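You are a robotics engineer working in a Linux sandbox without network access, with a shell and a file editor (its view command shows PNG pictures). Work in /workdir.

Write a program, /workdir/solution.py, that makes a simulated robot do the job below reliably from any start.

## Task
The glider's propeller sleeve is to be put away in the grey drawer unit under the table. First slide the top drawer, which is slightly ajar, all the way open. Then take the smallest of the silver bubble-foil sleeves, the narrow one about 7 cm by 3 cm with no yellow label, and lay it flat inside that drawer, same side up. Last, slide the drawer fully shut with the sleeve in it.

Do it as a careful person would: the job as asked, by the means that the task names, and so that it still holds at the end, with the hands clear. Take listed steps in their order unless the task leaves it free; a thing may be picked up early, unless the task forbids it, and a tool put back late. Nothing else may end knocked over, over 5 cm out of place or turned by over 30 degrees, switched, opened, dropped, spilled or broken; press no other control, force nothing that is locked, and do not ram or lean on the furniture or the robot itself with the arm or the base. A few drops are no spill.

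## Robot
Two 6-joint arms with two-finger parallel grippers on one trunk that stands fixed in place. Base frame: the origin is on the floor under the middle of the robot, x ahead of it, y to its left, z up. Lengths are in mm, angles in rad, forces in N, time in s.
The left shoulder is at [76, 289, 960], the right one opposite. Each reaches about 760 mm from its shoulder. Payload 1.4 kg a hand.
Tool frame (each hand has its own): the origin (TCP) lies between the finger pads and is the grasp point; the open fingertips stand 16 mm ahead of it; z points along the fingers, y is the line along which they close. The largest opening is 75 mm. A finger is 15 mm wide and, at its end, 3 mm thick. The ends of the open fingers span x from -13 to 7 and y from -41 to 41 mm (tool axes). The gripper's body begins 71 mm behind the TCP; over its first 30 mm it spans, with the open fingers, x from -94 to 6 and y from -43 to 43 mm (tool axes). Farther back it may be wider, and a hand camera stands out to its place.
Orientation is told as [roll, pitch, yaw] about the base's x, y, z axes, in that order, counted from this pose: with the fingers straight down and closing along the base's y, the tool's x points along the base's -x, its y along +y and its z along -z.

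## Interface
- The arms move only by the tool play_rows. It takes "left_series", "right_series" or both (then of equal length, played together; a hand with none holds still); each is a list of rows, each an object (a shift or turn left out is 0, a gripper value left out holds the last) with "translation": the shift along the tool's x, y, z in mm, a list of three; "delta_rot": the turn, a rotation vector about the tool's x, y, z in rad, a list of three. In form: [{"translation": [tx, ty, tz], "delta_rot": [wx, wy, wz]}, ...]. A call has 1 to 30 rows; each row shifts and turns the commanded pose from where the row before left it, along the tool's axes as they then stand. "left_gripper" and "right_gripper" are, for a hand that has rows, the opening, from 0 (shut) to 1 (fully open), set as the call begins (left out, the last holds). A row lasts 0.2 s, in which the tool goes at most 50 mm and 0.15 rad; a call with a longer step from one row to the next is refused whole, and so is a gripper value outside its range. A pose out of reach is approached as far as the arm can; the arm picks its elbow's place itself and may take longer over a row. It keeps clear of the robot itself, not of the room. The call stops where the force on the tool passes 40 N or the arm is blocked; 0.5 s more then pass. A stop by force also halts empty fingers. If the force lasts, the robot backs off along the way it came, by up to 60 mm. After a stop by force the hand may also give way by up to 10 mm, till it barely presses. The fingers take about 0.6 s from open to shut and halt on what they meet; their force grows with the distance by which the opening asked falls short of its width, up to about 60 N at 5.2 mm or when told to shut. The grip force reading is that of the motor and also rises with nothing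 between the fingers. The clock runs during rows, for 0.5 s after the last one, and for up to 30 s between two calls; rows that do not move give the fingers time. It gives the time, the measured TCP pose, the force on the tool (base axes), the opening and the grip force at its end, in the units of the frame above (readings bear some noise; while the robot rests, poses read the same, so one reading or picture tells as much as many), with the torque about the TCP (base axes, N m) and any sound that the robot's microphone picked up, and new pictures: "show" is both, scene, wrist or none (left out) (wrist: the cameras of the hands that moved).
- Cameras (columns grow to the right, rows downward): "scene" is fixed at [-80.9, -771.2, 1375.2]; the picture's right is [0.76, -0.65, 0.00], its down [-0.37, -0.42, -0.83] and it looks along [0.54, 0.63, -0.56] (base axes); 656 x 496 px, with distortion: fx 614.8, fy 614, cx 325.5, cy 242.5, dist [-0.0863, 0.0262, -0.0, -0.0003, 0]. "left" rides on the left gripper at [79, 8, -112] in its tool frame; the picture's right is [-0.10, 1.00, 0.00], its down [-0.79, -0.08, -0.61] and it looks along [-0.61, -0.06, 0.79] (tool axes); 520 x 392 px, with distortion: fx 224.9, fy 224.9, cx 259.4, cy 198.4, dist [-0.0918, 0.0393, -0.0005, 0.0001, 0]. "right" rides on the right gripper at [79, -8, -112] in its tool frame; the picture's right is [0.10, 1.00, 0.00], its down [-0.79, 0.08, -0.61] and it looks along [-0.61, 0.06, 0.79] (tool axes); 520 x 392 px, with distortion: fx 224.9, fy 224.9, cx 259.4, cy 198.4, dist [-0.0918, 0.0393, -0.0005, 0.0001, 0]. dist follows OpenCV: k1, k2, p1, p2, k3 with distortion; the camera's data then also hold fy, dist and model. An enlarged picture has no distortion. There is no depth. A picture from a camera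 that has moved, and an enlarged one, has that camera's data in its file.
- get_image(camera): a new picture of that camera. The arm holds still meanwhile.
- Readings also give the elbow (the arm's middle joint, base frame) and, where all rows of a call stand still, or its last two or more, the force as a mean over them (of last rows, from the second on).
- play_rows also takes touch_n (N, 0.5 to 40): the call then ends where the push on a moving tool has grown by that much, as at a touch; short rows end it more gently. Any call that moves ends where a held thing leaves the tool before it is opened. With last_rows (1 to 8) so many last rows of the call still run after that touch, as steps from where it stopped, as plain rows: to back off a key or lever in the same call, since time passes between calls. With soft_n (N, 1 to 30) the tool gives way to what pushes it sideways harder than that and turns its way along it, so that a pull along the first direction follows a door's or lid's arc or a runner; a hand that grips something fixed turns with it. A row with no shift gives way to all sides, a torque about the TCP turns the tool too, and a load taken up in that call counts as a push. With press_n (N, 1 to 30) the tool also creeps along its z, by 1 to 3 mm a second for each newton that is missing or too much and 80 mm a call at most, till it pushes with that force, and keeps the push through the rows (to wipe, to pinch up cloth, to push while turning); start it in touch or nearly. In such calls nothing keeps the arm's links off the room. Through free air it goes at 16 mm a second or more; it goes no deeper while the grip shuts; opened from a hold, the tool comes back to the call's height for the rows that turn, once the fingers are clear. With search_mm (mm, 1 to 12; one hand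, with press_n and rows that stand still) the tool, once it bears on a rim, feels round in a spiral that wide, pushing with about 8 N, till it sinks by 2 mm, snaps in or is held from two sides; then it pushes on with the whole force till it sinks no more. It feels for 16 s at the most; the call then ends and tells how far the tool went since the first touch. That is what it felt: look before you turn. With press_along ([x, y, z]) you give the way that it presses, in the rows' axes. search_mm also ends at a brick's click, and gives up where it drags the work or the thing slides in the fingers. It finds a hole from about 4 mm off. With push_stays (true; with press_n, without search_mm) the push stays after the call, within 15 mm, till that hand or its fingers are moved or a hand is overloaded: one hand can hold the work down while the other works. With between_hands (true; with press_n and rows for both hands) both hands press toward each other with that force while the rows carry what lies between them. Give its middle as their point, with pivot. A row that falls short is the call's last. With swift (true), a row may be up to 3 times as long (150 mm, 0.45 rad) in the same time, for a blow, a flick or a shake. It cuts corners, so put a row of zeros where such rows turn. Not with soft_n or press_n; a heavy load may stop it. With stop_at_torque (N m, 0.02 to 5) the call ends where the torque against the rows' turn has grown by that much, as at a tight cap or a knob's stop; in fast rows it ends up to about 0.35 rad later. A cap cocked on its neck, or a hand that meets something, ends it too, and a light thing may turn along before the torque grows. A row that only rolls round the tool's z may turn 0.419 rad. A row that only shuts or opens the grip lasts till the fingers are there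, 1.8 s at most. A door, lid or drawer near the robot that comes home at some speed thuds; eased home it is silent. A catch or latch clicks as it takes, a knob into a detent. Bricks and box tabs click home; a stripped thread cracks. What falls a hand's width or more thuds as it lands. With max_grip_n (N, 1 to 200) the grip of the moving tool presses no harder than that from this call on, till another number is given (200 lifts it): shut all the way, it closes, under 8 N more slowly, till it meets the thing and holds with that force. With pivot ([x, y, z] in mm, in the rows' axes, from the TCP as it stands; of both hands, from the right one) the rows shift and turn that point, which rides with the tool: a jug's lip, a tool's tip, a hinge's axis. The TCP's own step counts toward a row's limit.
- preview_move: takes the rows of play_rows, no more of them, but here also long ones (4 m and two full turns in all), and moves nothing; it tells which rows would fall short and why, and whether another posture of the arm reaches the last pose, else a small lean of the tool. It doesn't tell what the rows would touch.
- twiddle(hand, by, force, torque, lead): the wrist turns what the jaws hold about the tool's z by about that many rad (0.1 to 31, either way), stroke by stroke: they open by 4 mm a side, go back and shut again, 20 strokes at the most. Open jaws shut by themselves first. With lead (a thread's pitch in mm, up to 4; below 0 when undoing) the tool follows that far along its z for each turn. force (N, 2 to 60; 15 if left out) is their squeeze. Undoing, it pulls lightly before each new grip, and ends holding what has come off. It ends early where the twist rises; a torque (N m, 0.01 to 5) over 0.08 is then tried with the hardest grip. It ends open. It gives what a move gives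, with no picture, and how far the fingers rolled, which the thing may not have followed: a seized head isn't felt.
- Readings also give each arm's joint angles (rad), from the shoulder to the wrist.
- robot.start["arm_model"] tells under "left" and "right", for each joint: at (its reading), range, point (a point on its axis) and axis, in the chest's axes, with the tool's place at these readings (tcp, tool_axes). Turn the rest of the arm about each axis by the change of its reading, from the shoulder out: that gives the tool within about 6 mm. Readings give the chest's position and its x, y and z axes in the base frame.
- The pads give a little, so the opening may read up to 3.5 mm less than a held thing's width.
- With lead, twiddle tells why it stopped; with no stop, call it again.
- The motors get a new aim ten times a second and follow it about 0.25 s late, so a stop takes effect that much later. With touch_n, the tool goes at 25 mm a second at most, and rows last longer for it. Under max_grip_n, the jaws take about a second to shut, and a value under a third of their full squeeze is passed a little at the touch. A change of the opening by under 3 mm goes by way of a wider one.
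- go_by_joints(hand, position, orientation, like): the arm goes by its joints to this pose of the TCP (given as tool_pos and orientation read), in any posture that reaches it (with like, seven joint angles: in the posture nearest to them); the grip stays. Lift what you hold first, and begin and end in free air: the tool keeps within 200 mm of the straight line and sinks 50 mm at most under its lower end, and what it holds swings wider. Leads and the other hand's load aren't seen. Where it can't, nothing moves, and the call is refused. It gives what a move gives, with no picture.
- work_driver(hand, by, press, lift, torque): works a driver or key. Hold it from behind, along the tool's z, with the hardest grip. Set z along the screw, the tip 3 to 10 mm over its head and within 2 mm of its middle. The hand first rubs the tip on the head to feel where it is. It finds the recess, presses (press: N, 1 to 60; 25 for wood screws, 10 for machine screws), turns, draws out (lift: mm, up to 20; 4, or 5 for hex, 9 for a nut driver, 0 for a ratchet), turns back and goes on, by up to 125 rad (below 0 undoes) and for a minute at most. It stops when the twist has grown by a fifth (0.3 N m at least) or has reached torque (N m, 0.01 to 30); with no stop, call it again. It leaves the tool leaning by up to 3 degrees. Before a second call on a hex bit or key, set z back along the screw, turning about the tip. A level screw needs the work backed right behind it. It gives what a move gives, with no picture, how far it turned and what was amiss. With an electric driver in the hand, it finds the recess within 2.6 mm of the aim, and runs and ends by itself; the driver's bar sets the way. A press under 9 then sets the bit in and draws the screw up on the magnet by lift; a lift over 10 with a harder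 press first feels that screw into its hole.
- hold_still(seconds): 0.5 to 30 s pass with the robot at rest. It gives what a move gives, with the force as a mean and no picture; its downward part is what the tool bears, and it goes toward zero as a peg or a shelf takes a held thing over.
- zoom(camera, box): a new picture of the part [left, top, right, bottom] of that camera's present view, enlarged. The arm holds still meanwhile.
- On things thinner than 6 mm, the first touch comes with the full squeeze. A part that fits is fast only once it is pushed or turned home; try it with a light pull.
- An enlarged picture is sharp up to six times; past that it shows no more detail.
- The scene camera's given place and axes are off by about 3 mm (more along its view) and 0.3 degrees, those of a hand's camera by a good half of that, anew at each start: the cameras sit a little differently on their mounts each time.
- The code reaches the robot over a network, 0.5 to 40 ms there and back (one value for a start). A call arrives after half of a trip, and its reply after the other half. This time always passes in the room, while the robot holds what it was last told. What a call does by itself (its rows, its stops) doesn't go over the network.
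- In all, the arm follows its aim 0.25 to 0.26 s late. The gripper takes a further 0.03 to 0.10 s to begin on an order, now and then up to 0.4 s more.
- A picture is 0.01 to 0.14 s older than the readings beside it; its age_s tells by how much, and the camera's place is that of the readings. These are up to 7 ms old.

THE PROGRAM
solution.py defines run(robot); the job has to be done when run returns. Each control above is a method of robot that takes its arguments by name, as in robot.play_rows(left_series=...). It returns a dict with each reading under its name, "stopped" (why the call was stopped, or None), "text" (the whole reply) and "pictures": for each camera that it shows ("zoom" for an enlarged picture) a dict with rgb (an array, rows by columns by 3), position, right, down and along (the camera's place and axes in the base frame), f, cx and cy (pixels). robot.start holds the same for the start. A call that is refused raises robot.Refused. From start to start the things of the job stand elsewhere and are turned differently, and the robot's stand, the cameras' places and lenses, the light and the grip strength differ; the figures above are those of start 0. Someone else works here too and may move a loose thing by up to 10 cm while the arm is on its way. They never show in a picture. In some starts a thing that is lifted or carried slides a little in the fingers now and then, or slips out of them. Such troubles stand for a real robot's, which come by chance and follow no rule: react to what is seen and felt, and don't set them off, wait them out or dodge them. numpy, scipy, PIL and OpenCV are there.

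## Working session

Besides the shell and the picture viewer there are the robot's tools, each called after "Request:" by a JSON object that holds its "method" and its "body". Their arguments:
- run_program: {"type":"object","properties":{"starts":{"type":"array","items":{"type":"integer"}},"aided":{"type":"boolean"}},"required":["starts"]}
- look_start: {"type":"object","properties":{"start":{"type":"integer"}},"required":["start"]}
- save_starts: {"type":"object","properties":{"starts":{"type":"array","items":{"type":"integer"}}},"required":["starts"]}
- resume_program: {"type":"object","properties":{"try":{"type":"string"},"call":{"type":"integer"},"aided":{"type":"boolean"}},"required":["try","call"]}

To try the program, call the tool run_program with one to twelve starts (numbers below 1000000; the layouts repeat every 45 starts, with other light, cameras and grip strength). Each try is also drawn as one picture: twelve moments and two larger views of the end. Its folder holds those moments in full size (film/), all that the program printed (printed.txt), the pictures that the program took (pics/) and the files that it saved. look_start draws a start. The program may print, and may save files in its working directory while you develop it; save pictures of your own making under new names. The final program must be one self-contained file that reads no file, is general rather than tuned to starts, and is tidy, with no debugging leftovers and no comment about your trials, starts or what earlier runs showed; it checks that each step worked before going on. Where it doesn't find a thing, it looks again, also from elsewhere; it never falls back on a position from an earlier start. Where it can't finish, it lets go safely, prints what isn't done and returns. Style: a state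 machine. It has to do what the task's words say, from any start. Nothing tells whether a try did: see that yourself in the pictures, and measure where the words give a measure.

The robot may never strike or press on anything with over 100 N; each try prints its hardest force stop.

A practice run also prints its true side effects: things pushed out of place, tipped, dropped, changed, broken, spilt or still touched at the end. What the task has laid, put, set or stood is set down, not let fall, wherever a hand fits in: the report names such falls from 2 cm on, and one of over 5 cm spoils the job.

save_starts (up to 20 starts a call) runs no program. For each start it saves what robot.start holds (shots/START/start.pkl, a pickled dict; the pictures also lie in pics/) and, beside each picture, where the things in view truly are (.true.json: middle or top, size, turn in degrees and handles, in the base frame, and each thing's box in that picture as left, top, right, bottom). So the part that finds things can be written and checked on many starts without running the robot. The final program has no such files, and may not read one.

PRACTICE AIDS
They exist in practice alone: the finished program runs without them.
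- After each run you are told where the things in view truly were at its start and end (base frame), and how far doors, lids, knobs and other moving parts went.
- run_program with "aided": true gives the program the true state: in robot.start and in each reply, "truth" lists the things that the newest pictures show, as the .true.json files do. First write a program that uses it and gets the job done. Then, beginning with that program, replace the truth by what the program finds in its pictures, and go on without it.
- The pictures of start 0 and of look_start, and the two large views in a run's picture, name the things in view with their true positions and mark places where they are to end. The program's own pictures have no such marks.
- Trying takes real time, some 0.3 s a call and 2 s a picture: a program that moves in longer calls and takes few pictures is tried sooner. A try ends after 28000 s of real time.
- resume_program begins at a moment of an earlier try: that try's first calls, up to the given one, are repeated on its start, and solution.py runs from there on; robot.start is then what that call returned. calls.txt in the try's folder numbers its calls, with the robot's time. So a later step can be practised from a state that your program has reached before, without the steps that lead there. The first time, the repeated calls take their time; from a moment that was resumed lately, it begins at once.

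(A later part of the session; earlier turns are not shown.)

```bash
cd /workdir/dev && ls -la && cat mk.sh && wc -l p_*.py && ls /workdir
```

```text
total 240
drwxr-xr-x 2 agent agent  4096 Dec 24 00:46 .
drwxr-xr-x 7 agent agent  4096 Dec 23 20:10 ..
-rw-r--r-- 1 agent agent  2460 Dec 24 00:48 aid.py
-rw-r--r-- 1 agent agent  2179 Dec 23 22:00 dbg.py
-rw-r--r-- 1 agent agent  1976 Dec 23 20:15 e1.py
-rw-r--r-- 1 agent agent  2367 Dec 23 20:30 e2.py
-rw-r--r-- 1 agent agent  2333 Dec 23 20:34 e3.py
-rw-r--r-- 1 agent agent  2272 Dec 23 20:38 e4.py
-rw-r--r-- 1 agent agent   399 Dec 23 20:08 geo1.py
-rw-r--r-- 1 agent agent  1013 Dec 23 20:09 geo2.py
-rw-r--r-- 1 agent agent   698 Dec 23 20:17 geo3.py
-rw-r--r-- 1 agent agent   485 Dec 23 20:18 geo4.py
-rw-r--r-- 1 agent agent   678 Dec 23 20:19 geo5.py
-rw-r--r-- 1 agent agent   499 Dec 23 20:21 geo6.py
-rw-r--r-- 1 agent agent  1547 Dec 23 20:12 k0.py
-rw-r--r-- 1 agent agent  1868 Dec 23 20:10 kin.py
-rwxr-xr-x 1 agent agent   215 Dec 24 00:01 lg.sh
-rw-r--r-- 1 agent agent  1518 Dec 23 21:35 lib.py
-rwxr-xr-x 1 agent agent   180 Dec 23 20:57 mk.sh
-rw-r--r-- 1 agent agent   828 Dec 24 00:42 mkd.py
-rw-r--r-- 1 agent agent   746 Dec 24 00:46 mks.py
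-rw-r--r-- 1 agent agent   654 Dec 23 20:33 mont.py
-rw-r--r-- 1 agent agent  2287 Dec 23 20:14 mot.py
-rw-r--r-- 1 agent agent 15756 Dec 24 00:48 p_main.py
-rw-r--r-- 1 agent agent 10509 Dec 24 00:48 p_model.py
-rw-r--r-- 1 agent agent  7805 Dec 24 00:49 p_motion.py
-rw-r--r-- 1 agent agent 11816 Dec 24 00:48 p_plan.py
-rw-r--r-- 1 agent agent 17966 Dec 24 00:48 p_vision.py
-rw-r--r-- 1 agent agent   486 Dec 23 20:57 t_carry.py
-rw-r--r-- 1 agent agent   447 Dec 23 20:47 t_desk.py
-rw-r--r-- 1 agent agent  1175 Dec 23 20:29 t_feas.py
-rw-r--r-- 1 agent agent  1163 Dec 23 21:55 t_floor.py
-rw-r--r-- 1 agent agent   699 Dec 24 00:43 t_floor2.py
-rw-r--r-- 1 agent agent   903 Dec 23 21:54 t_hold.py
-rw-r--r-- 1 agent agent   905 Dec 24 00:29 t_hold2.py
-rw-r--r-- 1 agent agent   428 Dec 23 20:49 t_lay.py
-rw-r--r-- 1 agent agent  1195 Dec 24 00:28 t_lever.py
-rw-r--r-- 1 agent agent  1237 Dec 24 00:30 t_plan.py
-rw-r--r-- 1 agent agent  1614 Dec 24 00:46 t_size.py
-rw-r--r-- 1 agent agent  1368 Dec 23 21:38 t_sl.py
-rw-r--r-- 1 agent agent   855 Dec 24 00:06 t_stroke.py
-rw-r--r-- 1 agent agent   997 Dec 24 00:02 t_turn.py
-rw-r--r-- 1 agent agent  2728 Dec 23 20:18 util.py
-rw-r--r-- 1 agent agent   603 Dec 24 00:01 vw.py
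-rw-r--r-- 1 agent agent   849 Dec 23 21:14 x1.py
-rw-r--r-- 1 agent agent   946 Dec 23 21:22 x2.py
-rw-r--r-- 1 agent agent   169 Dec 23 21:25 x3.py
-rw-r--r-- 1 agent agent  1318 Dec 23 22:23 x4.py
#!/bin/sh
cd /workdir/dev; cat p_model.py p_motion.py p_vision.py p_plan.py p_main.py "$@" > ../solution.py; python3 -c "import ast;ast.parse(open('/workdir/solution.py').read())"
  343 p_main.py
  242 p_model.py
  163 p_motion.py
  209 p_plan.py
  341 p_vision.py
 1298 total
dev
pics
runs
shots
solution.py
start0
```

```bash
cd /workdir/dev && cat p_model.py p_motion.py
```

```text
"""Put the propeller sleeve away in the top drawer under the table.

A state machine: find the table and the drawer, open the drawer, pick the sleeve up (turning it
or bringing it nearer first where no grasp reaches it), lay it in the drawer, shut the drawer.
Lengths are in mm and angles in rad.
"""
import contextlib
import itertools
from collections import Counter, namedtuple

import cv2
import numpy as np
from scipy.spatial.transform import Rotation

HANDS = ("left", "right")
UP = np.array([0.0, 0.0, 1.0])

# The furniture, in the desk frame: the origin is on the floor under the middle of the handle of
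# the shut top drawer, x points into the drawer unit, y to the left, z up.
TABLE_Z = 800.0
TABLE_FRONT, TABLE_LEFT = -32.0, 420.0
HANDLE_Z, HANDLE_HALF = 601.0, 98.0
PANEL_X, PANEL_Z, PANEL_HALF = (31.0, 50.0), (547.0, 657.0), 275.0
WALL_Y, WALL_TOP = 237.0, 635.0
FLOOR_Z, FLOOR_X, FLOOR_HALF = 578.0, (66.0, 524.0), 230.0
AJAR, TRAVEL = 40.0, 445.0
SLEEVE_LENGTH, SLEEVE_WIDTH, SLEEVE_HEIGHT = 73.0, 24.0, 9.0
SLEEVE_AREA, SLEEVE_FLANK = 1350.0, 3.4

# The robot.
UPPER_ARM, FOREARM, ELBOW_BEND, WRIST_LINK = 264.0, 252.2, 0.2401, 73.7
TOOL_LENGTH, TOOL_OFFSET, TIP = 166.3, 44.2, 16.0
JOINT_MIN = np.array([-2.58, -1.536, 0.035, -1.536, 0.035, -2.059])
JOINT_MAX = np.array([2.58, 2.059, 3.054, 1.536, 3.107, 2.059])
FULL_OPENING = 75.0
STAND = [((-80, -430, 798), (170, 430, 860)), ((-80, -80, 0), (80, 80, 800)),
         ((-260, -45, 860), (10, 45, 1700))]
CAMERA, CAMERA_ALONG, CAMERA_DOWN = np.array([[79, 0, -112], [-0.61, 0, 0.79], [-0.79, 0, -0.61]])
FINGERS_DOWN = np.diag([-1.0, 1.0, -1.0])
PARKED = np.array([0.0, -0.95, 2.3, 1.4, 1.57, 0.0])
STAND_OFF, HOVER, LIFT, PINCH = 70.0, 62.0, 42.0, 13.0
CELL, RIM = 1.5, 28

Stroke = namedtuple("Stroke", "score kind hand p R back opening end last")
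Sighting = namedtuple("Sighting", "score centre axis eye")
Touch = namedtuple("Touch", "score hand p R rise opening pull")


class Trouble(Exception):
    """A step could not be done."""


# ------------------------------------------------------------------------------------ geometry

def unit(v):
    v = np.asarray(v, float)
    return v / np.linalg.norm(v, axis=-1, keepdims=True)


def dot(a, b):
    return (a * b).sum(-1)


def level(angle):
    """The level unit vector with this heading."""
    angle = np.asarray(angle, float)
    return np.stack([np.cos(angle), np.sin(angle), np.zeros_like(angle)], -1)


def heading_of(v):
    return np.arctan2(v[..., 1], v[..., 0])


def wrap(angle, period=2 * np.pi):
    return (angle + period / 2) % period - period / 2


def turn(axis, angle):
    return Rotation.from_rotvec(np.asarray(axis) * np.asarray(angle)[..., None]).as_matrix()


def attitude(heading, pitch, roll=0.0):
    """Tool axes: fingers pointing along heading, pitch below level; at roll 0 the jaws close level."""
    heading, pitch, roll = np.broadcast_arrays(heading, pitch, roll)
    z = np.cos(pitch)[..., None] * level(heading) - np.sin(pitch)[..., None] * UP
    y = level(heading + np.pi / 2)
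    x = np.cross(y, z)
    c, s = np.cos(roll)[..., None], np.sin(roll)[..., None]
    return np.stack([c * x + s * y, c * y - s * x, z], -1)


def grid(*axes):
    """All combinations of the values, one flat array for each axis."""
    return [a.ravel() for a in np.meshgrid(*axes, indexing="ij")]


def degrees(first, last, step):
    return np.radians(np.arange(first, last + 1e-6, step))


def arm_root(hand):
    return np.array([60.0, 300.0 if hand == "left" else -300.0, 960.0])


def inverse(hand, p, R):
    """Joint angles (in the right arm's signs) and the reach to spare, for tool poses."""
    x, z = R[..., 0], R[..., 2]
    wrist = p - TOOL_OFFSET * x - TOOL_LENGTH * z - arm_root(hand)
    q1 = heading_of(wrist)
    out, side = level(q1), level(q1 + np.pi / 2)
    lean = wrap(np.arctan2(dot(z, out), z[..., 2]) - 2.6) + 2.6
    link = np.sin(lean)[..., None] * out + np.cos(lean)[..., None] * UP
    r = dot(wrist, out) - 20 - WRIST_LINK * np.sin(lean)
    h = wrist[..., 2] - WRIST_LINK * np.cos(lean)
    span = np.hypot(r, h)
    bend = np.arccos(np.clip((span ** 2 - UPPER_ARM ** 2 - FOREARM ** 2) / (2 * UPPER_ARM * FOREARM), -1, 1))
    q2 = np.arctan2(r, h) - np.arctan2(FOREARM * np.sin(bend), UPPER_ARM + FOREARM * np.cos(bend))
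    q3 = bend + ELBOW_BEND
    q5 = np.pi / 2 + np.arcsin(np.clip(dot(z, side), -1, 1))
    back = np.cross(side, link)
    q6 = np.arctan2(dot(np.cross(back, x), z), dot(back, x))
    return np.stack([q1, q2, q3, lean - q2 - q3, q5, q6], -1), UPPER_ARM + FOREARM - span


def forward(hand, q):
    """Tool pose and the spheres (centres, radii) that cover the arm's links, for joint angles."""
    q1, q2, q3, q4, q5, q6 = np.moveaxis(np.asarray(q, float), -1, 0)
    out, side = level(q1), level(q1 + np.pi / 2)

    def along(lean):
        return np.sin(lean)[..., None] * out + np.cos(lean)[..., None] * UP

    shoulder = arm_root(hand) + 20 * out
    elbow = shoulder + UPPER_ARM * along(q2)
    knuckle = elbow + 60 * along(q2 + q3 - np.pi / 2)
    wrist = elbow + FOREARM * along(q2 + q3 - ELBOW_BEND)
    link = along(q2 + q3 + q4)
    pivot = wrist + WRIST_LINK * link
    back = np.cross(side, link)
    z = np.sin(q5)[..., None] * link - np.cos(q5)[..., None] * side
    x = np.cos(q6)[..., None] * back + np.sin(q6)[..., None] * np.cross(z, back)
    R = np.stack([x, np.cross(z, x), z], -1)
    spheres = [(shoulder + t * (elbow - shoulder), 36) for t in (0.2, 0.35, 0.5, 0.65, 0.8)]
    spheres += [(knuckle + t * (wrist - knuckle), 32) for t in (0.2, 0.35, 0.5, 0.65, 0.8)]
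    spheres += [(elbow, 48), (knuckle, 45), (wrist, 40), (wrist + 35 * link, 38), (pivot - 55 * back, 36)]
    centres = np.stack([c for c, _ in spheres], -2)
    return pivot + TOOL_LENGTH * z + TOOL_OFFSET * x, R, centres, np.array([r for _, r in spheres], float)


def within_reach(hand, p, R):
    """TCPs, drawn toward the shoulder where the arm would have to stretch out straight for them."""
    q, slack = inverse(hand, p, R)
    wrist = forward(hand, q)[2][..., 12, :]
    return p + np.maximum(2.5 - slack, 0)[..., None] * unit(arm_root(hand) - wrist)


def hand_spheres(opening):
    """Spheres (x, y, z, radius in tool axes) that cover the fingers, and the rest of the hand."""
    fingers, body = [], []
    for s in (-1, 1):
        for z, thick, xs in ((16, 3, (-6, 7)), (-8, 6, (-22, 7)), (-33, 14, (-42, -18, 7))):
            fingers += [(x, s * (opening / 2 + thick), z, 0) for x in xs]
        body += [(x, s * (opening / 2 + 22), z, 0) for z, x in
                 ((-52, -62), (-52, -28), (-52, 8), (-60, -94), (-74, -94), (-74, -44), (-74, 8))]
        body += [(x, s * 43, z, 0) for x in (-94, -44, 9) for z in (-75, -93)]
    body += [(-94, 0, -62, 0), (-80, 0, -105, 20), (9, 0, -80, 0)]
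    body += [(-44, 0, z, 30) for z in (-110, -135, -160, -180)]
    body += [(x, 0, -128, 7) for x in (0, 18, 36, 54, 72)] + [(91, 0, -127, 19)]
    return np.array(fingers, float), np.array(body, float)


def box_gap(points, boxes):
    """Signed distance from each point to the nearest of the boxes (low corner, high corner)."""
    gap = np.full(points.shape[:-1], 1e4)
    for low, high in boxes:
        d = np.maximum(np.subtract(low, points), np.subtract(points, high))
        outside = np.maximum(d, 0)
        gap = np.minimum(gap, np.sqrt(dot(outside, outside)) + np.minimum(d.max(-1), 0))
    return gap


def parked_box(hand):
    """The space that the other arm takes up while it is parked."""
    y = -arm_root(hand)[1]
    return (-200, y - 62, 960), (240, y + 62, 1300)


class Desk:
    """Where the table with its drawer unit stands, and what an arm has to keep clear of."""

    def __init__(self, origin, yaw):
        self.origin, self.yaw = np.array([origin[0], origin[1], 0.0]), yaw
        self.axes = turn(UP, yaw)
        self.inward = self.axes[:, 0]

    def to_base(self, local):
        return np.asarray(local, float) @ self.axes.T + self.origin

    def to_local(self, point):
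        return (np.asarray(point, float) - self.origin) @ self.axes

    def fixed_boxes(self):
        return [((TABLE_FRONT, -2500, TABLE_Z - 40), (1200, TABLE_LEFT, TABLE_Z)),
                ((-5, -2500, 680), (1200, 395, TABLE_Z - 40)),
                ((-10, 315, 0), (70, 395, 760)),
                ((PANEL_X[0], -290, 0), (600, 290, 545)),
                ((PANEL_X[1], -290, 0), (600, 290, 680)),
                ((-7, -HANDLE_HALF, 250), (31, HANDLE_HALF, 495)),
                ((260, -2500, TABLE_Z), (1200, TABLE_LEFT, TABLE_Z + 100)),
                ((-2000, 700, 0), (1200, 1400, 1000))]

    @staticmethod
    def drawer_boxes():
        """The top drawer, shut: panel, box front, two walls, floor with what lies on it, handle."""
        return [((PANEL_X[0], -PANEL_HALF, PANEL_Z[0]), (PANEL_X[1], PANEL_HALF, PANEL_Z[1])),
                ((PANEL_X[1], -WALL_Y, 560), (FLOOR_X[0], WALL_Y, WALL_TOP)),
                ((PANEL_X[1], FLOOR_HALF, 560), (FLOOR_X[1], WALL_Y + 7, WALL_TOP)),
                ((PANEL_X[1], -WALL_Y - 7, 560), (FLOOR_X[1], -FLOOR_HALF, WALL_TOP)),
                ((PANEL_X[1], -WALL_Y, 555), (FLOOR_X[1], WALL_Y, FLOOR_Z)),
                ((-6, -HANDLE_HALF, HANDLE_Z - 6), (6, HANDLE_HALF, HANDLE_Z + 6))]

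    def gap(self, points, slid):
        """How far sets of points are from the furniture and the robot's stand, the drawer slid out so far."""
        local = self.to_local(points)
        shift = np.asarray(slid, float)[..., None, None] * np.array([1.0, 0, 0])
        gap = np.minimum(box_gap(local, self.fixed_boxes()), box_gap(local + shift, self.drawer_boxes()))
        return np.minimum(gap, box_gap(points, STAND))

    def clearance(self, hand, q, opening, slid, fingers=True):
        """The least distance between the arm at q and the room or itself."""
        p, R, centres, radii = forward(hand, q)
        tips, body = hand_spheres(opening)
        spheres = np.vstack([tips, body]) if fingers else body
        points = np.concatenate([centres, p[..., None, :] + spheres[:, :3] @ np.swapaxes(R, -1, -2)], -2)
        radii = np.concatenate([radii, spheres[:, 3]])
        gap = np.minimum(self.gap(points, slid), box_gap(points, [parked_box(hand)]))
        own = np.linalg.norm(points[..., -7:, None, :] - centres[..., None, :11, :], axis=-1) - radii[:11]
        return np.minimum((gap - radii).min(-1), (own.min(-1) - radii[-7:]).min(-1))


def joint_margin(q):
    return np.minimum(q - JOINT_MIN, JOINT_MAX - q).min(-1)


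# -------------------------------------------------------------------------------------- motion

def line(start, goal, step):
    """Evenly spaced joint angles from start to goal, both included."""
    return np.linspace(start, goal, int(np.ceil(np.abs(goal - start).max() / step)) + 2)


def find_route(start, goal, clearance, rng):
    """Joint-space waypoints from start to goal that keep clear: two trees grow toward each other."""
    ends = np.array([start, goal])
    at_ends = clearance(ends)

    def free(a, b, margin):
        path = line(a, b, 0.03)
        away = np.abs(path[:, None] - ends).max(-1)
        need = np.minimum(margin, (at_ends - 3 + 40 * away).min(-1))
        return bool((clearance(path) >= need).all())

    for margin in (30, 20, 12):
        if free(start, goal, margin):
            return [start, goal]
        trees = [[(start, None)], [(goal, None)]]
        for step in range(500):
            grown, other = trees[step % 2], trees[1 - step % 2]
            aim = start + rng.random() * (goal - start) + rng.normal(size=6) * 0.55
            aim = np.clip(aim, JOINT_MIN + 0.1, JOINT_MAX - 0.1)
            aim[2] = max(aim[2], ELBOW_BEND + 0.4)
            near = min(grown, key=lambda node: np.linalg.norm(node[0] - aim))
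            new = near[0] + (aim - near[0]) * min(1, 0.5 / np.linalg.norm(aim - near[0]))
            if not free(near[0], new, margin):
                continue
            grown.append((new, near))
            meet = min(other, key=lambda node: np.linalg.norm(node[0] - new))
            if not free(new, meet[0], margin):
                continue
            halves = [[], []]
            for half, node in zip(halves, (grown[-1], meet)):
                while node:
                    half.append(node[0])
                    node = node[1]
            path = halves[step % 2][::-1] + halves[1 - step % 2]
            path = [q for a, b in zip(path, path[1:]) for q in line(a, b, 0.25)[:-1]] + [goal]
            route, here = [start], 0
            while here < len(path) - 1:
                here = next(k for k in range(len(path) - 1, here, -1)
                            if k == here + 1 or free(path[here], path[k], margin))
                route.append(path[here])
            return route
    raise Trouble("no clear way for the arm")


class Arm:
    """One arm: its readings (p, R, width) and the pose it was last told to take (aim_p, aim_R)."""

    def __init__(self, robot, hand):
        self.robot, self.hand = robot, hand
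        self.clicked = False
        self.read(robot.start)
        self.aim_p, self.aim_R = self.p, self.R
        self.aim_known = True
        self.opening = self.width

    def read(self, reply):
        self.reply = reply
        self.p = np.array(reply[self.hand + "_tool_pos"], float)
        self.R = Rotation.from_euler("xyz", reply[self.hand + "_orientation"]).as_matrix() @ FINGERS_DOWN
        self.width = reply[self.hand + "_grip_width"]
        self.force = np.array(reply[self.hand + "_ft_force"], float)
        self.clicked |= "click" in reply.get("text", "")

    def joints(self):
        return inverse(self.hand, self.aim_p, self.aim_R)[0]

    def play(self, rows, opening=None, **options):
        """Play the rows; False if the robot stopped or fell short."""
        if opening is not None:
            self.opening = opening
            options[self.hand + "_gripper"] = float(np.clip(opening / FULL_OPENING, 0, 1))
        self.read(self.robot.play_rows(**{self.hand + "_series": rows}, **options))
        return not self.reply["stopped"] and "out of reach" not in self.reply["text"]

    def follow(self, poses, speed=35.0, **options):
        """Go through the poses on straight lines, speed mm a row at most; False if stopped."""
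        rows = []
        for goal_p, goal_R in poses:
            start_p, start_R = self.aim_p, self.aim_R
            twist = Rotation.from_matrix(start_R.T @ goal_R).as_rotvec()
            swing = np.abs(inverse(self.hand, within_reach(self.hand, goal_p, goal_R), goal_R)[0] - self.joints()).max()
            count = int(max(np.linalg.norm(goal_p - start_p) / speed, np.linalg.norm(twist) / 0.13,
                            min(swing, 1.5) / (0.02 + 0.003 * speed)) + 0.999) or 1
            for share in np.arange(1, count + 1) / count:
                R = start_R @ Rotation.from_rotvec(share * twist).as_matrix()
                p = within_reach(self.hand, start_p + share * (goal_p - start_p), R)
                rows.append({"translation": (self.aim_R.T @ (p - self.aim_p)).tolist(),
                             "delta_rot": (twist / count).tolist()})
                self.aim_p, self.aim_R = p, R
        for first in range(0, len(rows), 30):
            if not self.play(rows[first:first + 30], **options):
                self.lose_aim()
                return False
        return True

    def lose_aim(self):
        self.aim_p, self.aim_R, self.aim_known = self.p, self.R, False

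    def shift(self, by, speed=35.0, **options):
        return self.follow([(self.aim_p + by, self.aim_R)], speed, **options)

    def grip(self, opening, rows=1, **options):
        return self.follow([(self.aim_p, self.aim_R)] * rows, opening=opening, **options)

    def creep(self, way, limit, step, lead=13, until_click=False):
        """Go on in short steps until the tool is held up; False if nothing is met.

        It counts as held up once it stands while its aim is lead mm ahead, or the force has risen by 20 N.
        """
        forces, stalls = [self.force], 0
        for _ in range(int(limit / step)):
            before = self.p
            if not self.shift(step * way, 12):
                return bool(self.reply["stopped"])
            followed = dot(self.p - before, way) / step
            rise = self.force - np.median(forces, axis=0)
            pushed = np.linalg.norm(rise) * (dot(rise, way) < 0)
            stalls = stalls + 1 if followed < 0.33 else 0
            if ((stalls * step >= 8 and dot(self.aim_p - self.p, way) > lead)
                    or (pushed > 20 and followed < 0.7 and len(forces) > 1) or (until_click and self.clicked)):
                return True
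            forces.append(self.force)
        return False

    def settle(self):
        """Wait for the arm to come to rest: stretched far out, it trails its aim by a second or more."""
        for _ in range(6):
            before = self.p
            self.read(self.robot.hold_still(seconds=0.5))
            if np.linalg.norm(self.p - before) < 1.5:
                return

    def restate_aim(self):
        """After a stop, tell the arm the pose it stands in, so that rows count from a known one."""
        here = self.joints()
        for share in (0, 0.02, 0.06):
            if self.aim_known:
                return
            p, R = forward(self.hand, here + share * (PARKED - here))[:2]
            p, angles = within_reach(self.hand, p, R), Rotation.from_matrix(R @ FINGERS_DOWN).as_euler("xyz")
            with contextlib.suppress(self.robot.Refused):
                self.read(self.robot.go_by_joints(hand=self.hand, position=p.tolist(), orientation=angles.tolist()))
                self.aim_p, self.aim_R, self.aim_known = p, R, True

    def travel(self, route, opening=None):
        """Follow joint-space waypoints; False if stopped."""
        path = np.vstack([line(a, b, 0.02)[1:] for a, b in zip(route, route[1:])])
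        p, R = forward(self.hand, path)[:2]
        poses, last_p, last_q = [], self.aim_p, route[0]
        for k, q in enumerate(path):
            if k == len(path) - 1 or np.linalg.norm(p[k] - last_p) > 28 or np.abs(q - last_q).max() > 0.09:
                poses.append((p[k], R[k]))
                last_p, last_q = p[k], q
        return self.follow(poses, 48.0, opening=opening)
```

```bash
cd /workdir/dev && cat p_main.py; cat aid.py dbg.py lg.sh vw.py
```

```text
# ------------------------------------------------------------------------------- state machine

class Job:
    """Each state is a method that does one step, checks it and returns the next state."""

    def __init__(self, robot):
        self.robot = robot
        self.arms = {hand: Arm(robot, hand) for hand in HANDS}
        self.arm = None
        self.rng = np.random.default_rng(0)
        self.desk = self.sleeve = self.touch = self.spots = self.space = self.laid_at = None
        self.slid = AJAR
        self.missed_holds = []
        self.holding = self.was_lifted = self.confirmed = False
        self.sag = np.zeros(3)
        self.corrections = 0
        self.todo = ["open the drawer", "lay the sleeve in the drawer", "shut the drawer"]

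    def run(self):
        state, visits = self.survey, Counter()
        try:
            while state:
                visits[state.__name__] += 1
                if visits[state.__name__] > 30:
                    raise Trouble(f"the step '{state.__name__}' keeps failing")
                state = state()
        except (Trouble, self.robot.Refused) as trouble:
            print(f"Stopped: {trouble}. Not done: {'; '.join(self.todo) or 'park the arm'}.")
            self.let_go()

    # Moving

    def go(self, p, R, opening=None):
        self.go_joints(inverse(self.arm.hand, p, R)[0], opening)

    def go_joints(self, goal, opening=None):
        arm = self.arm
        for _ in range(3):
            arm.restate_aim()
            width = max(arm.opening, opening or 0)
            route = find_route(arm.joints(), goal, lambda q: self.desk.clearance(arm.hand, q, width, self.slid),
                               self.rng)
            if arm.travel(route, opening):
                return
        raise Trouble("the arm is held up on its way")

    def park(self):
        if self.arm:
            self.go_joints(PARKED)
        self.arm = None

    def use(self, hand):
        if self.arm and self.arm.hand != hand:
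            self.park()
        self.arm = self.arms[hand]
        return self.arm

    def rise(self, height):
        """Take the hand up to this height over the planned touch."""
        self.arm.follow([(self.touch.p + self.sag + height * UP, self.arm.aim_R)], 8)
        self.arm.settle()

    def correct_aim(self, seen):
        """Move the planned touch along with the sleeve; False if it has to be planned anew."""
        shift, swing = seen.centre - self.sleeve.centre, wrap(seen.axis - self.sleeve.axis, np.pi)
        touch = self.touch._replace(p=self.touch.p + shift)
        nearest = within_reach(touch.hand, touch.p, touch.R)
        room = room_for(self.desk, touch.hand, nearest[None], touch.R, touch.opening, self.slid)[0]
        self.sleeve, self.touch = seen, touch
        return np.linalg.norm(shift) < 30 and abs(swing) < 0.3 and room > 5 and np.linalg.norm(nearest - touch.p) < 6

    def level_jaws(self, picture):
        """Tilt the planned touch by what the picture says it takes to bring both fingertips down together."""
        across = picture["turned"] @ self.arm.R[:, 1]
        if self.touch.pull is None:
            self.touch = self.touch._replace(R=turn(unit(np.cross(across, UP)), -across[2]) @ self.arm.aim_R)

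    def still_holds(self):
        self.holding = self.holding and PINCH + 1.5 < self.arm.width < 35
        return self.holding

    def let_go(self):
        """Set down whatever is held, open the hand and take it away."""
        with contextlib.suppress(Trouble, self.robot.Refused):
            if self.holding:
                self.arm.creep(-UP, 320, 8)
            if self.arm:
                self.arm.grip(max(self.arm.opening, 45), rows=2)
                self.arm.shift(-45 * self.arm.aim_R[:, 2], 10)
            self.park()

    def take_hold(self, stroke):
        """Bring the hand from its stand-off to the drawer and grip; False if it didn't get there."""
        arm = self.arm
        hold = stroke.p if stroke.kind == "panel" else self.see_hold(stroke)
        if hold is None or not arm.follow([(hold + stroke.back, stroke.R), (hold, stroke.R)], 10):
            return False
        if stroke.kind == "panel":
            return True
        if np.linalg.norm(arm.p - hold) > 18:
            return False
        arm.grip(0, max_grip_n=40)
        arm.shift(dot(arm.p - arm.aim_p, stroke.R[:, 1]) * stroke.R[:, 1])
        return 7 < arm.width < 19

    def move_drawer(self, goal, kinds):
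        """One stroke toward goal; True once the drawer has come to its end there."""
        stroke = plan_stroke(self.desk, self.slid, goal, kinds, self.arm and self.arm.hand, self.missed_holds)
        arm = self.use(stroke.hand)
        way = self.desk.inward * (-1 if goal else 1)
        self.go(stroke.p + stroke.back, stroke.R, stroke.opening)
        ended = False
        if self.take_hold(stroke):
            start = stroke.p + 4 * way if stroke.kind == "panel" else arm.p
            length = max(abs(stroke.end - self.slid) - 25 * stroke.last, 0)
            arm.clicked = False
            if not (arm.shift(min(length, 20) * way, 4) and arm.shift(max(length - 20, 0) * way, 13)):
                ended = bool(arm.reply["stopped"])
            elif stroke.last:
                ended = arm.creep(way, 130, 6.0 if goal else 3.0, lead=52, until_click=not goal)
            arm.shift(-0.8 * dot(arm.aim_p - arm.p, way) * way, 12)
            self.slid = np.clip(self.slid + dot(start - arm.p, self.desk.inward), 0, TRAVEL)
        else:
            self.missed_holds.append(stroke.p)
        arm.grip(stroke.opening)
        arm.shift(stroke.back, 15)
        return ended and abs(self.slid - goal) < 45

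    # Seeing

    def picture(self, camera, straight=False):
        if camera == "scene":
            return hide_arms(self.robot.get_image(camera=camera)["pictures"][camera], self.arms.values())
        arm = self.arms[camera]
        arm.settle()
        picture = hide_hand(self.robot.get_image(camera=camera)["pictures"][camera], arm)
        picture = dict(picture, tcp=arm.p, turned=np.eye(3))
        return straighten(picture, self.desk, arm) if straight else picture

    def views(self, xs, ys, z, count):
        """Hand-camera pictures of this grid of points (desk frame), each from another place."""
        targets = self.desk.to_base(plane(xs, ys, z).reshape(-1, 3))
        looks = [(score + 0.3 * (self.arms[hand] is self.arm), hand, p, R)
                 for hand in HANDS for score, p, R in plan_look(self.desk, hand, targets, self.slid)]
        for _ in range(count):
            if not looks:
                return
            _, hand, p, R = max(looks, key=lambda look: look[0])
            looks = [look for look in looks if np.linalg.norm(look[2] - p) > 110]
            self.use(hand)
            self.go(p, R, FULL_OPENING)
            yield self.picture(hand, straight=True)

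    def see_hold(self, stroke):
        """Where the hand, standing off from the handle or the drawer's wall, sees it; or None."""
        desk = self.desk
        x, y, z = desk.to_local(stroke.p)
        if stroke.kind == "handle":
            along, across = desk.axes[:, 1], stroke.R[:, 1] * np.sign(stroke.R[2, 1])
            middle = stroke.p
        else:
            along, across = desk.inward, -desk.axes[:, 1] * np.sign(y)
            middle = stroke.p + (WALL_TOP - z) * UP + np.clip(160 - x - self.slid, 0, 50) * along
        for aside in (0, -25, 25):
            if aside:
                self.arm.follow([(stroke.p + stroke.back + 0.4 * aside * across, stroke.R)], 10)
            off = find_ridge(self.picture(stroke.hand), middle + aside * across, along, across, stroke.kind == "handle")
            if off is not None:
                return stroke.p + (aside + off) * across
        return None

    def on_table(self):
        return self.sleeve.centre[2] > TABLE_Z

    def sight(self, find, picture, near, within, least):
        """The sleeve within so many mm of a point, if it is seen surely enough; else None."""
        local = self.desk.to_local(near)
        found = find(picture, self.desk, local - within, local + within)
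        return found if found and found.score > least else None

    def sight_from_hand(self, picture, within):
        """The sleeve seen surely within so many mm of its expected place, or dimly right there; else None."""
        find = find_from_close_by if self.on_table() else find_in_drawer
        return (self.sight(find, picture, self.sleeve.centre, within, 0.6)
                or self.sight(find, picture, self.sleeve.centre, 25, 0.45))

    # States

    def survey(self):
        """Fold both arms out of the way and find the table."""
        for arm in self.arms.values():
            arm.travel([arm.joints(), PARKED])
        for camera in ("scene", "scene", "left", "right"):
            self.desk = find_desk(self.picture(camera))
            if self.desk:
                return self.open_drawer
        raise Trouble("the table is not in sight")

    def open_drawer(self):
        if not self.move_drawer(TRAVEL, ("handle", "wall")):
            return self.open_drawer
        self.todo.pop(0)
        return self.inspect_drawer

    def inspect_drawer(self):
        """Look into the open drawer for room."""
        for picture in self.views(np.arange(130, 351, 55) - self.slid, np.arange(-200, 201, 50), FLOOR_Z, 4):
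            self.spots, self.space = find_free_spots(picture, self.desk, self.slid)
            if len(self.spots) >= 20:
                return self.find_sleeve
        raise Trouble("no room is seen in the drawer")

    def find_sleeve(self):
        """Search with the scene camera, then with the hands' cameras; in the drawer too once it was lifted."""
        self.park()
        table = find_on_table, np.array([TABLE_FRONT - 15, -330]), np.array([280, TABLE_LEFT + 15])
        drawer = find_in_drawer, (FLOOR_X[0] - self.slid, -FLOOR_HALF), (FLOOR_X[1] - 40 - self.slid, FLOOR_HALF)
        searches = [(table, (self.picture("scene") for _ in range(2)))]
        if self.was_lifted:
            searches += [(drawer, self.views(np.arange(100, 431, 55) - self.slid, np.arange(-200, 201, 50), FLOOR_Z, 4))]
        searches += [(table, self.views([0, 70, 140], y + np.arange(-120, 121, 60), TABLE_Z, 2)) for y in (280, 60, -160)]
        for (find, low, high), pictures in searches:
            for picture in pictures:
                found = find(picture, self.desk, low, high)
                if found and found.score > 0.64:
                    self.confirmed = self.sleeve is not None and np.linalg.norm(found.centre - self.sleeve.centre) < 15
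                    self.sleeve = found
                    return self.approach
        raise Trouble("the sleeve is not in sight")

    def approach(self):
        """Bring a hand over the sleeve and aim it by what the cameras see from there.

        Where the hand hides the sleeve from them, it is looked for from elsewhere first.
        """
        self.touch = touch = plan_touch(self.desk, self.sleeve, self.slid)
        if touch is None:
            raise Trouble("the sleeve is out of reach")
        arm = self.use(touch.hand)
        self.go(touch.p + touch.rise * UP, touch.R, touch.opening)
        picture = self.picture(touch.hand, straight=self.on_table())
        close = self.sight_from_hand(picture, 120)
        far = self.sight(find_on_table, self.picture("scene"), self.sleeve.centre, 120, 0.66) if self.on_table() else None
        seen = fuse(close, far or (self.sleeve if close or self.confirmed else None))
        self.confirmed, self.corrections = False, 0
        if seen is None:
            return self.find_sleeve
        self.sag = UP * (arm.aim_p - picture["tcp"] - (close.eye - picture["position"] if close else 0))
        self.level_jaws(picture)
        return self.touch_down if self.correct_aim(seen) else self.approach

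    def touch_down(self):
        """Set the fingertips down by the sleeve, and look once more before a grasp."""
        arm, touch = self.arm, self.touch
        arm.follow([(touch.p + self.sag + rise * UP, touch.R) for rise in (LIFT, 8)], 8)
        if not arm.creep(-UP, 80, 5):
            return self.approach
        if touch.pull is not None:
            return self.rake
        if (touch.p + touch.R @ CAMERA - self.sleeve.centre)[2] < 18:
            return self.pick_up
        picture = self.picture(touch.hand, straight=self.on_table())
        picture["position"] = picture["position"] + touch.p - picture["tcp"]
        self.level_jaws(picture)
        seen = self.sight_from_hand(picture, 100)
        self.corrections += 1
        miss = seen.centre - self.sleeve.centre if seen else np.zeros(3)
        if np.hypot(dot(miss, touch.R[:, 1]), 0.4 * np.linalg.norm(miss)) < 6 + 3 * self.corrections:
            return self.pick_up
        self.rise(LIFT)
        return self.touch_down if self.correct_aim(seen) else self.approach

    def rake(self):
        """Draw the sleeve nearer with the shut fingertips."""
        arm, touch = self.arm, self.touch
        arm.shift(7 * UP)
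        arm.shift(touch.pull, 9)
        arm.shift(20 * UP - 10 * unit(touch.pull), 10)
        self.touch = touch._replace(p=touch.p + touch.pull)
        self.rise(HOVER + 10)
        picture = self.picture(touch.hand, straight=True)
        self.sleeve = self.sight(find_from_close_by, picture, self.sleeve.centre + touch.pull / 2, 150, 0.6)
        return self.approach if self.sleeve else self.find_sleeve

    def pick_up(self):
        """Close the jaws on the sleeve, no farther than would tip it on edge, and lift it."""
        arm, touch = self.arm, self.touch
        arm.follow([(arm.aim_p + 4 * UP, touch.R)])
        arm.grip(PINCH, rows=8, max_grip_n=10)
        self.holding = True
        if self.still_holds():
            self.was_lifted = True
            self.rise(LIFT)
        if self.still_holds():
            return self.lay_down
        arm.grip(touch.opening)
        self.rise(touch.rise)
        return self.approach

    def lay_down(self):
        """Carry the sleeve into the drawer, set it down on the floor and let go."""
        arm = self.arm
        paths = (plan_carry(self.desk, self.touch, self.sleeve, self.spots, self.space, self.slid, margin)
                 for margin in (11, 7, 3))
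        path = next(filter(None, paths), None)
        if path is None:
            raise Trouble("there is no way into the drawer for the sleeve")
        *lead, over, near, (p, R) = path
        if not arm.follow([(point + self.sag, axes) for point, axes in lead] + [over, near], 22) and self.still_holds():
            self.go(*near)
        if self.still_holds():
            arm.follow([(p + 10 * UP, R)], 8)
        set_down = self.still_holds() and arm.creep(-UP, 80, 5)
        arm.grip(50, rows=3)
        self.holding = False
        arm.shift(80 * UP, 10)
        self.sleeve, self.laid_at = None, p
        return self.check_sleeve if set_down else self.find_sleeve

    def check_sleeve(self):
        """See that the sleeve lies where it was set down."""
        x, y, _ = self.desk.to_local(self.laid_at)
        around = np.array([-50, 0, 50])
        for picture in itertools.chain([self.picture(self.arm.hand)], self.views(x + around, y + around, FLOOR_Z, 2)):
            if self.sight(find_in_drawer, picture, self.laid_at, 60, 0.45):
                self.todo.pop(0)
                return self.shut_drawer
        return self.find_sleeve

    def shut_drawer(self):
        if not self.move_drawer(0.0, ("panel", "wall")):
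            return self.shut_drawer
        self.slid, self.todo = 0.0, []
        return self.finish

    def finish(self):
        self.park()


def run(robot):
    Job(robot).run()

def _wrap_state(name):
    f=getattr(Job,name)
    def g(self,*a):
        print('==',name,f'slid {self.slid:.0f}'); self.robot.tag=name; self.robot.job=self
        self.robot.trail.append(name[:4]+(str(self.slid.round()) if 0 else ''))
        r=f(self,*a); return r
    g.__name__=name; setattr(Job,name,g)
_play=Arm.play
def play(self,rows,opening=None,**o):
    r=_play(self,rows,opening,**o)
    log(self,f'  {len(rows)}r')
    if self.reply['stopped']: self.robot.trail.append('[STOP '+str(self.reply['stopped']).split(': ')[1][:16]+']')
    elif not r: self.robot.trail.append('[short]')
    if 'heard' in self.reply['text']: self.robot.trail.append('<'+self.reply['text'].split('heard')[1].split('\n')[0][2:14]+'>')
    return r
Arm.play=play
def _tap(name,fmt):
    f=globals()[name]
    def g(*a,**k):
        r=f(*a,**k); print('   ',name,fmt(r,*a) if r is not None else None); return r
    globals()[name]=g
_pr=lambda R:f'head {np.degrees(heading_of(R[:,2])):.0f} pitch {np.degrees(np.arcsin(np.clip(-R[2,2],-1,1))):.0f} roll {np.degrees(np.arctan2(R[2,1],-R[2,0])):.0f}'
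_tap('find_desk',lambda r,*a:f'{r.origin} {np.degrees(r.yaw):.1f}')
_tap('true_turn',lambda r,*a:Rotation.from_matrix(r).as_rotvec()*57.3)
_tap('find_ridge',lambda r,*a:r)
_tap('match_sleeve',lambda r,*a:f'{r.score:.2f} {r.centre} {np.degrees(r.axis):.0f} elev {np.degrees(np.arcsin(unit(r.eye-r.centre)[2])):.0f}')
_tap('fuse',lambda r,*a:f'{r.centre}')
_tap('plan_stroke',lambda r,*a:f'{r.kind} {r.hand} {a[1]:.0f}->{r.end:.0f} {r.last} {_pr(r.R)}')
_tap('plan_grasp',lambda r,*a:f'{r.hand} {r.p} {_pr(r.R)}')
_tap('plan_rake',lambda r,*a:f'{r.hand} {r.p} {_pr(r.R)} pull {r.pull}')
_tap('plan_carry',lambda r,*a:f'{len(a[3])} spots; {a[0].to_local(r[-1][0])+[a[5],0,0]} {_pr(r[-1][1])}')
_lj=Job.level_jaws
def level_jaws(self,p):
    print('    jaw tilt %.1f sag %.0f'%(57.3*(p['turned']@self.arm.R[:,1])[2],self.sag[2])); _lj(self,p)
Job.level_jaws=level_jaws
_sh=Job.see_hold
def see_hold(self,stroke):
    t=self.robot.tag; self.robot.tag='hold_'+stroke.kind; r=_sh(self,stroke); self.robot.tag=t; return r
Job.see_hold=see_hold
for n in [k for k in list(vars(Job))[list(vars(Job)).index('survey'):] if callable(getattr(Job,k)) and not k.startswith('_')]: _wrap_state(n)
def run(robot):
    s=Spy(robot); s.trail=[]
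    try: Job(s).run()
    finally: print('!',' '.join(k+(str(n) if n>1 else '') for k,n in ((k,len(list(g))) for k,g in itertools.groupby(s.trail))))

np.set_printoptions(precision=1,suppress=True,linewidth=200)
import builtins
def print(*a,**k):
    with open('log.txt','a') as f: builtins.print(*a,file=f,**k)
    if a and str(a[0]).startswith(('Stopped','!')): builtins.print(*a,**k)
def log(a,tag):
    r=a.reply; h=a.hand
    extra=[l[:260] for l in r['text'].split('\n') if not l.startswith(('left_','right_','chest','time_s','truth')) and 'allow a turn' not in l]
    print(f"{tag} {h[0]} t={r['time_s']} p={a.p} err={a.p-a.aim_p} rot={Rotation.from_matrix(a.R@a.aim_R.T).as_rotvec()*57.3} F={a.force} w={a.width} gf={r[h+'_finger_force']} {extra if extra else ''}")
def truth(r,name):
    for t in r.get('truth',[]):
        if t['name']==name: return t
def true_sleeve(robot):
    t=truth(robot.get_image(camera='scene'),'padded propeller sleeve')
    print('   SLEEVE',t['centre'],t['yaw'],'tilt',t['tilt'],t['foot_top_z'])
    return np.array(t['centre']),np.radians(t['yaw'])
def true_desk(robot):
    t=truth(robot.start,'top table drawer unit drawer'); a=-np.array(t['axis']); yaw=np.radians(round(np.degrees(np.arctan2(a[1],a[0]))))
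    return Desk(np.array(t['handles'][0])+t['now']*level(yaw),yaw)

class Spy:
    """records truth and pictures"""
    def __init__(s,robot):
        s._r=robot; s.start=robot.start; s.Refused=robot.Refused; s.n=0; s.tag=''; s.rec=[]; s.last={}
    def __getattr__(s,name):
        f=getattr(s._r,name)
        def g(**k):
            r=f(**k); s.n+=1; s.last.update({k:v for k,v in r.items() if k.startswith(('left_','right_'))})
            if r.get('pictures'):
                tr={t['name']:t for t in r.get('truth',[]) if t['name'] in ('padded propeller sleeve','top table drawer unit drawer')}
                s.rec.append(dict(n=s.n,tag=s.tag,cams=list(r['pictures']),truth=tr,read=dict(s.last)))
                import pickle; pickle.dump(s.rec,open('rec.pkl','wb'))
                t=tr.get('padded propeller sleeve')
                print(f'  pic {s.n} {s.tag} {list(r["pictures"])}',(t['centre'],t['yaw']+15,t['tilt']) if t else '',tr.get('top table drawer unit drawer',{}).get('now',''))
            return r
        return g
def run(robot):
    Job(Spy(robot)).run()
#!/bin/sh
# lg.sh run from-pattern [lines]
awk "/$2/{f=1} f" /workdir/runs/$1/log.txt | sed "s/'stops so far[^']*',\? \?//; s/ \[\]$//; s/ rot=\[[^]]*\]//; s/  */ /g; s/\[ /[/g" | head -${3:-40} | cut -c1-${4:-170}
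# vw.py run n n n ... : pictures by Spy call number
import sys
from lib import *
from PIL import ImageDraw
fs=[]
for a in sys.argv[1:]:
    if '_' in a: pics={r['n']:fn for s,r,c,P,fn in run_pics(a)}; run=a
    else: fs.append((run+' '+a,pics[int(a)]))
cols=3; w,h=(520,392) if len(fs)<=9 else (400,302)
if len(fs)>9: cols=4
W=Image.new('RGB',(w*cols,h*((len(fs)+cols-1)//cols)))
for i,(n,f) in enumerate(fs):
    im=Image.open(f).convert('RGB').resize((w,h)).point(lambda v:255*(v/255)**0.8); ImageDraw.Draw(im).text((3,3),n,fill=(0,255,255)); W.paste(im,((i%cols)*w,(i//cols)*h))
W.save('/tmp/a.png')
```

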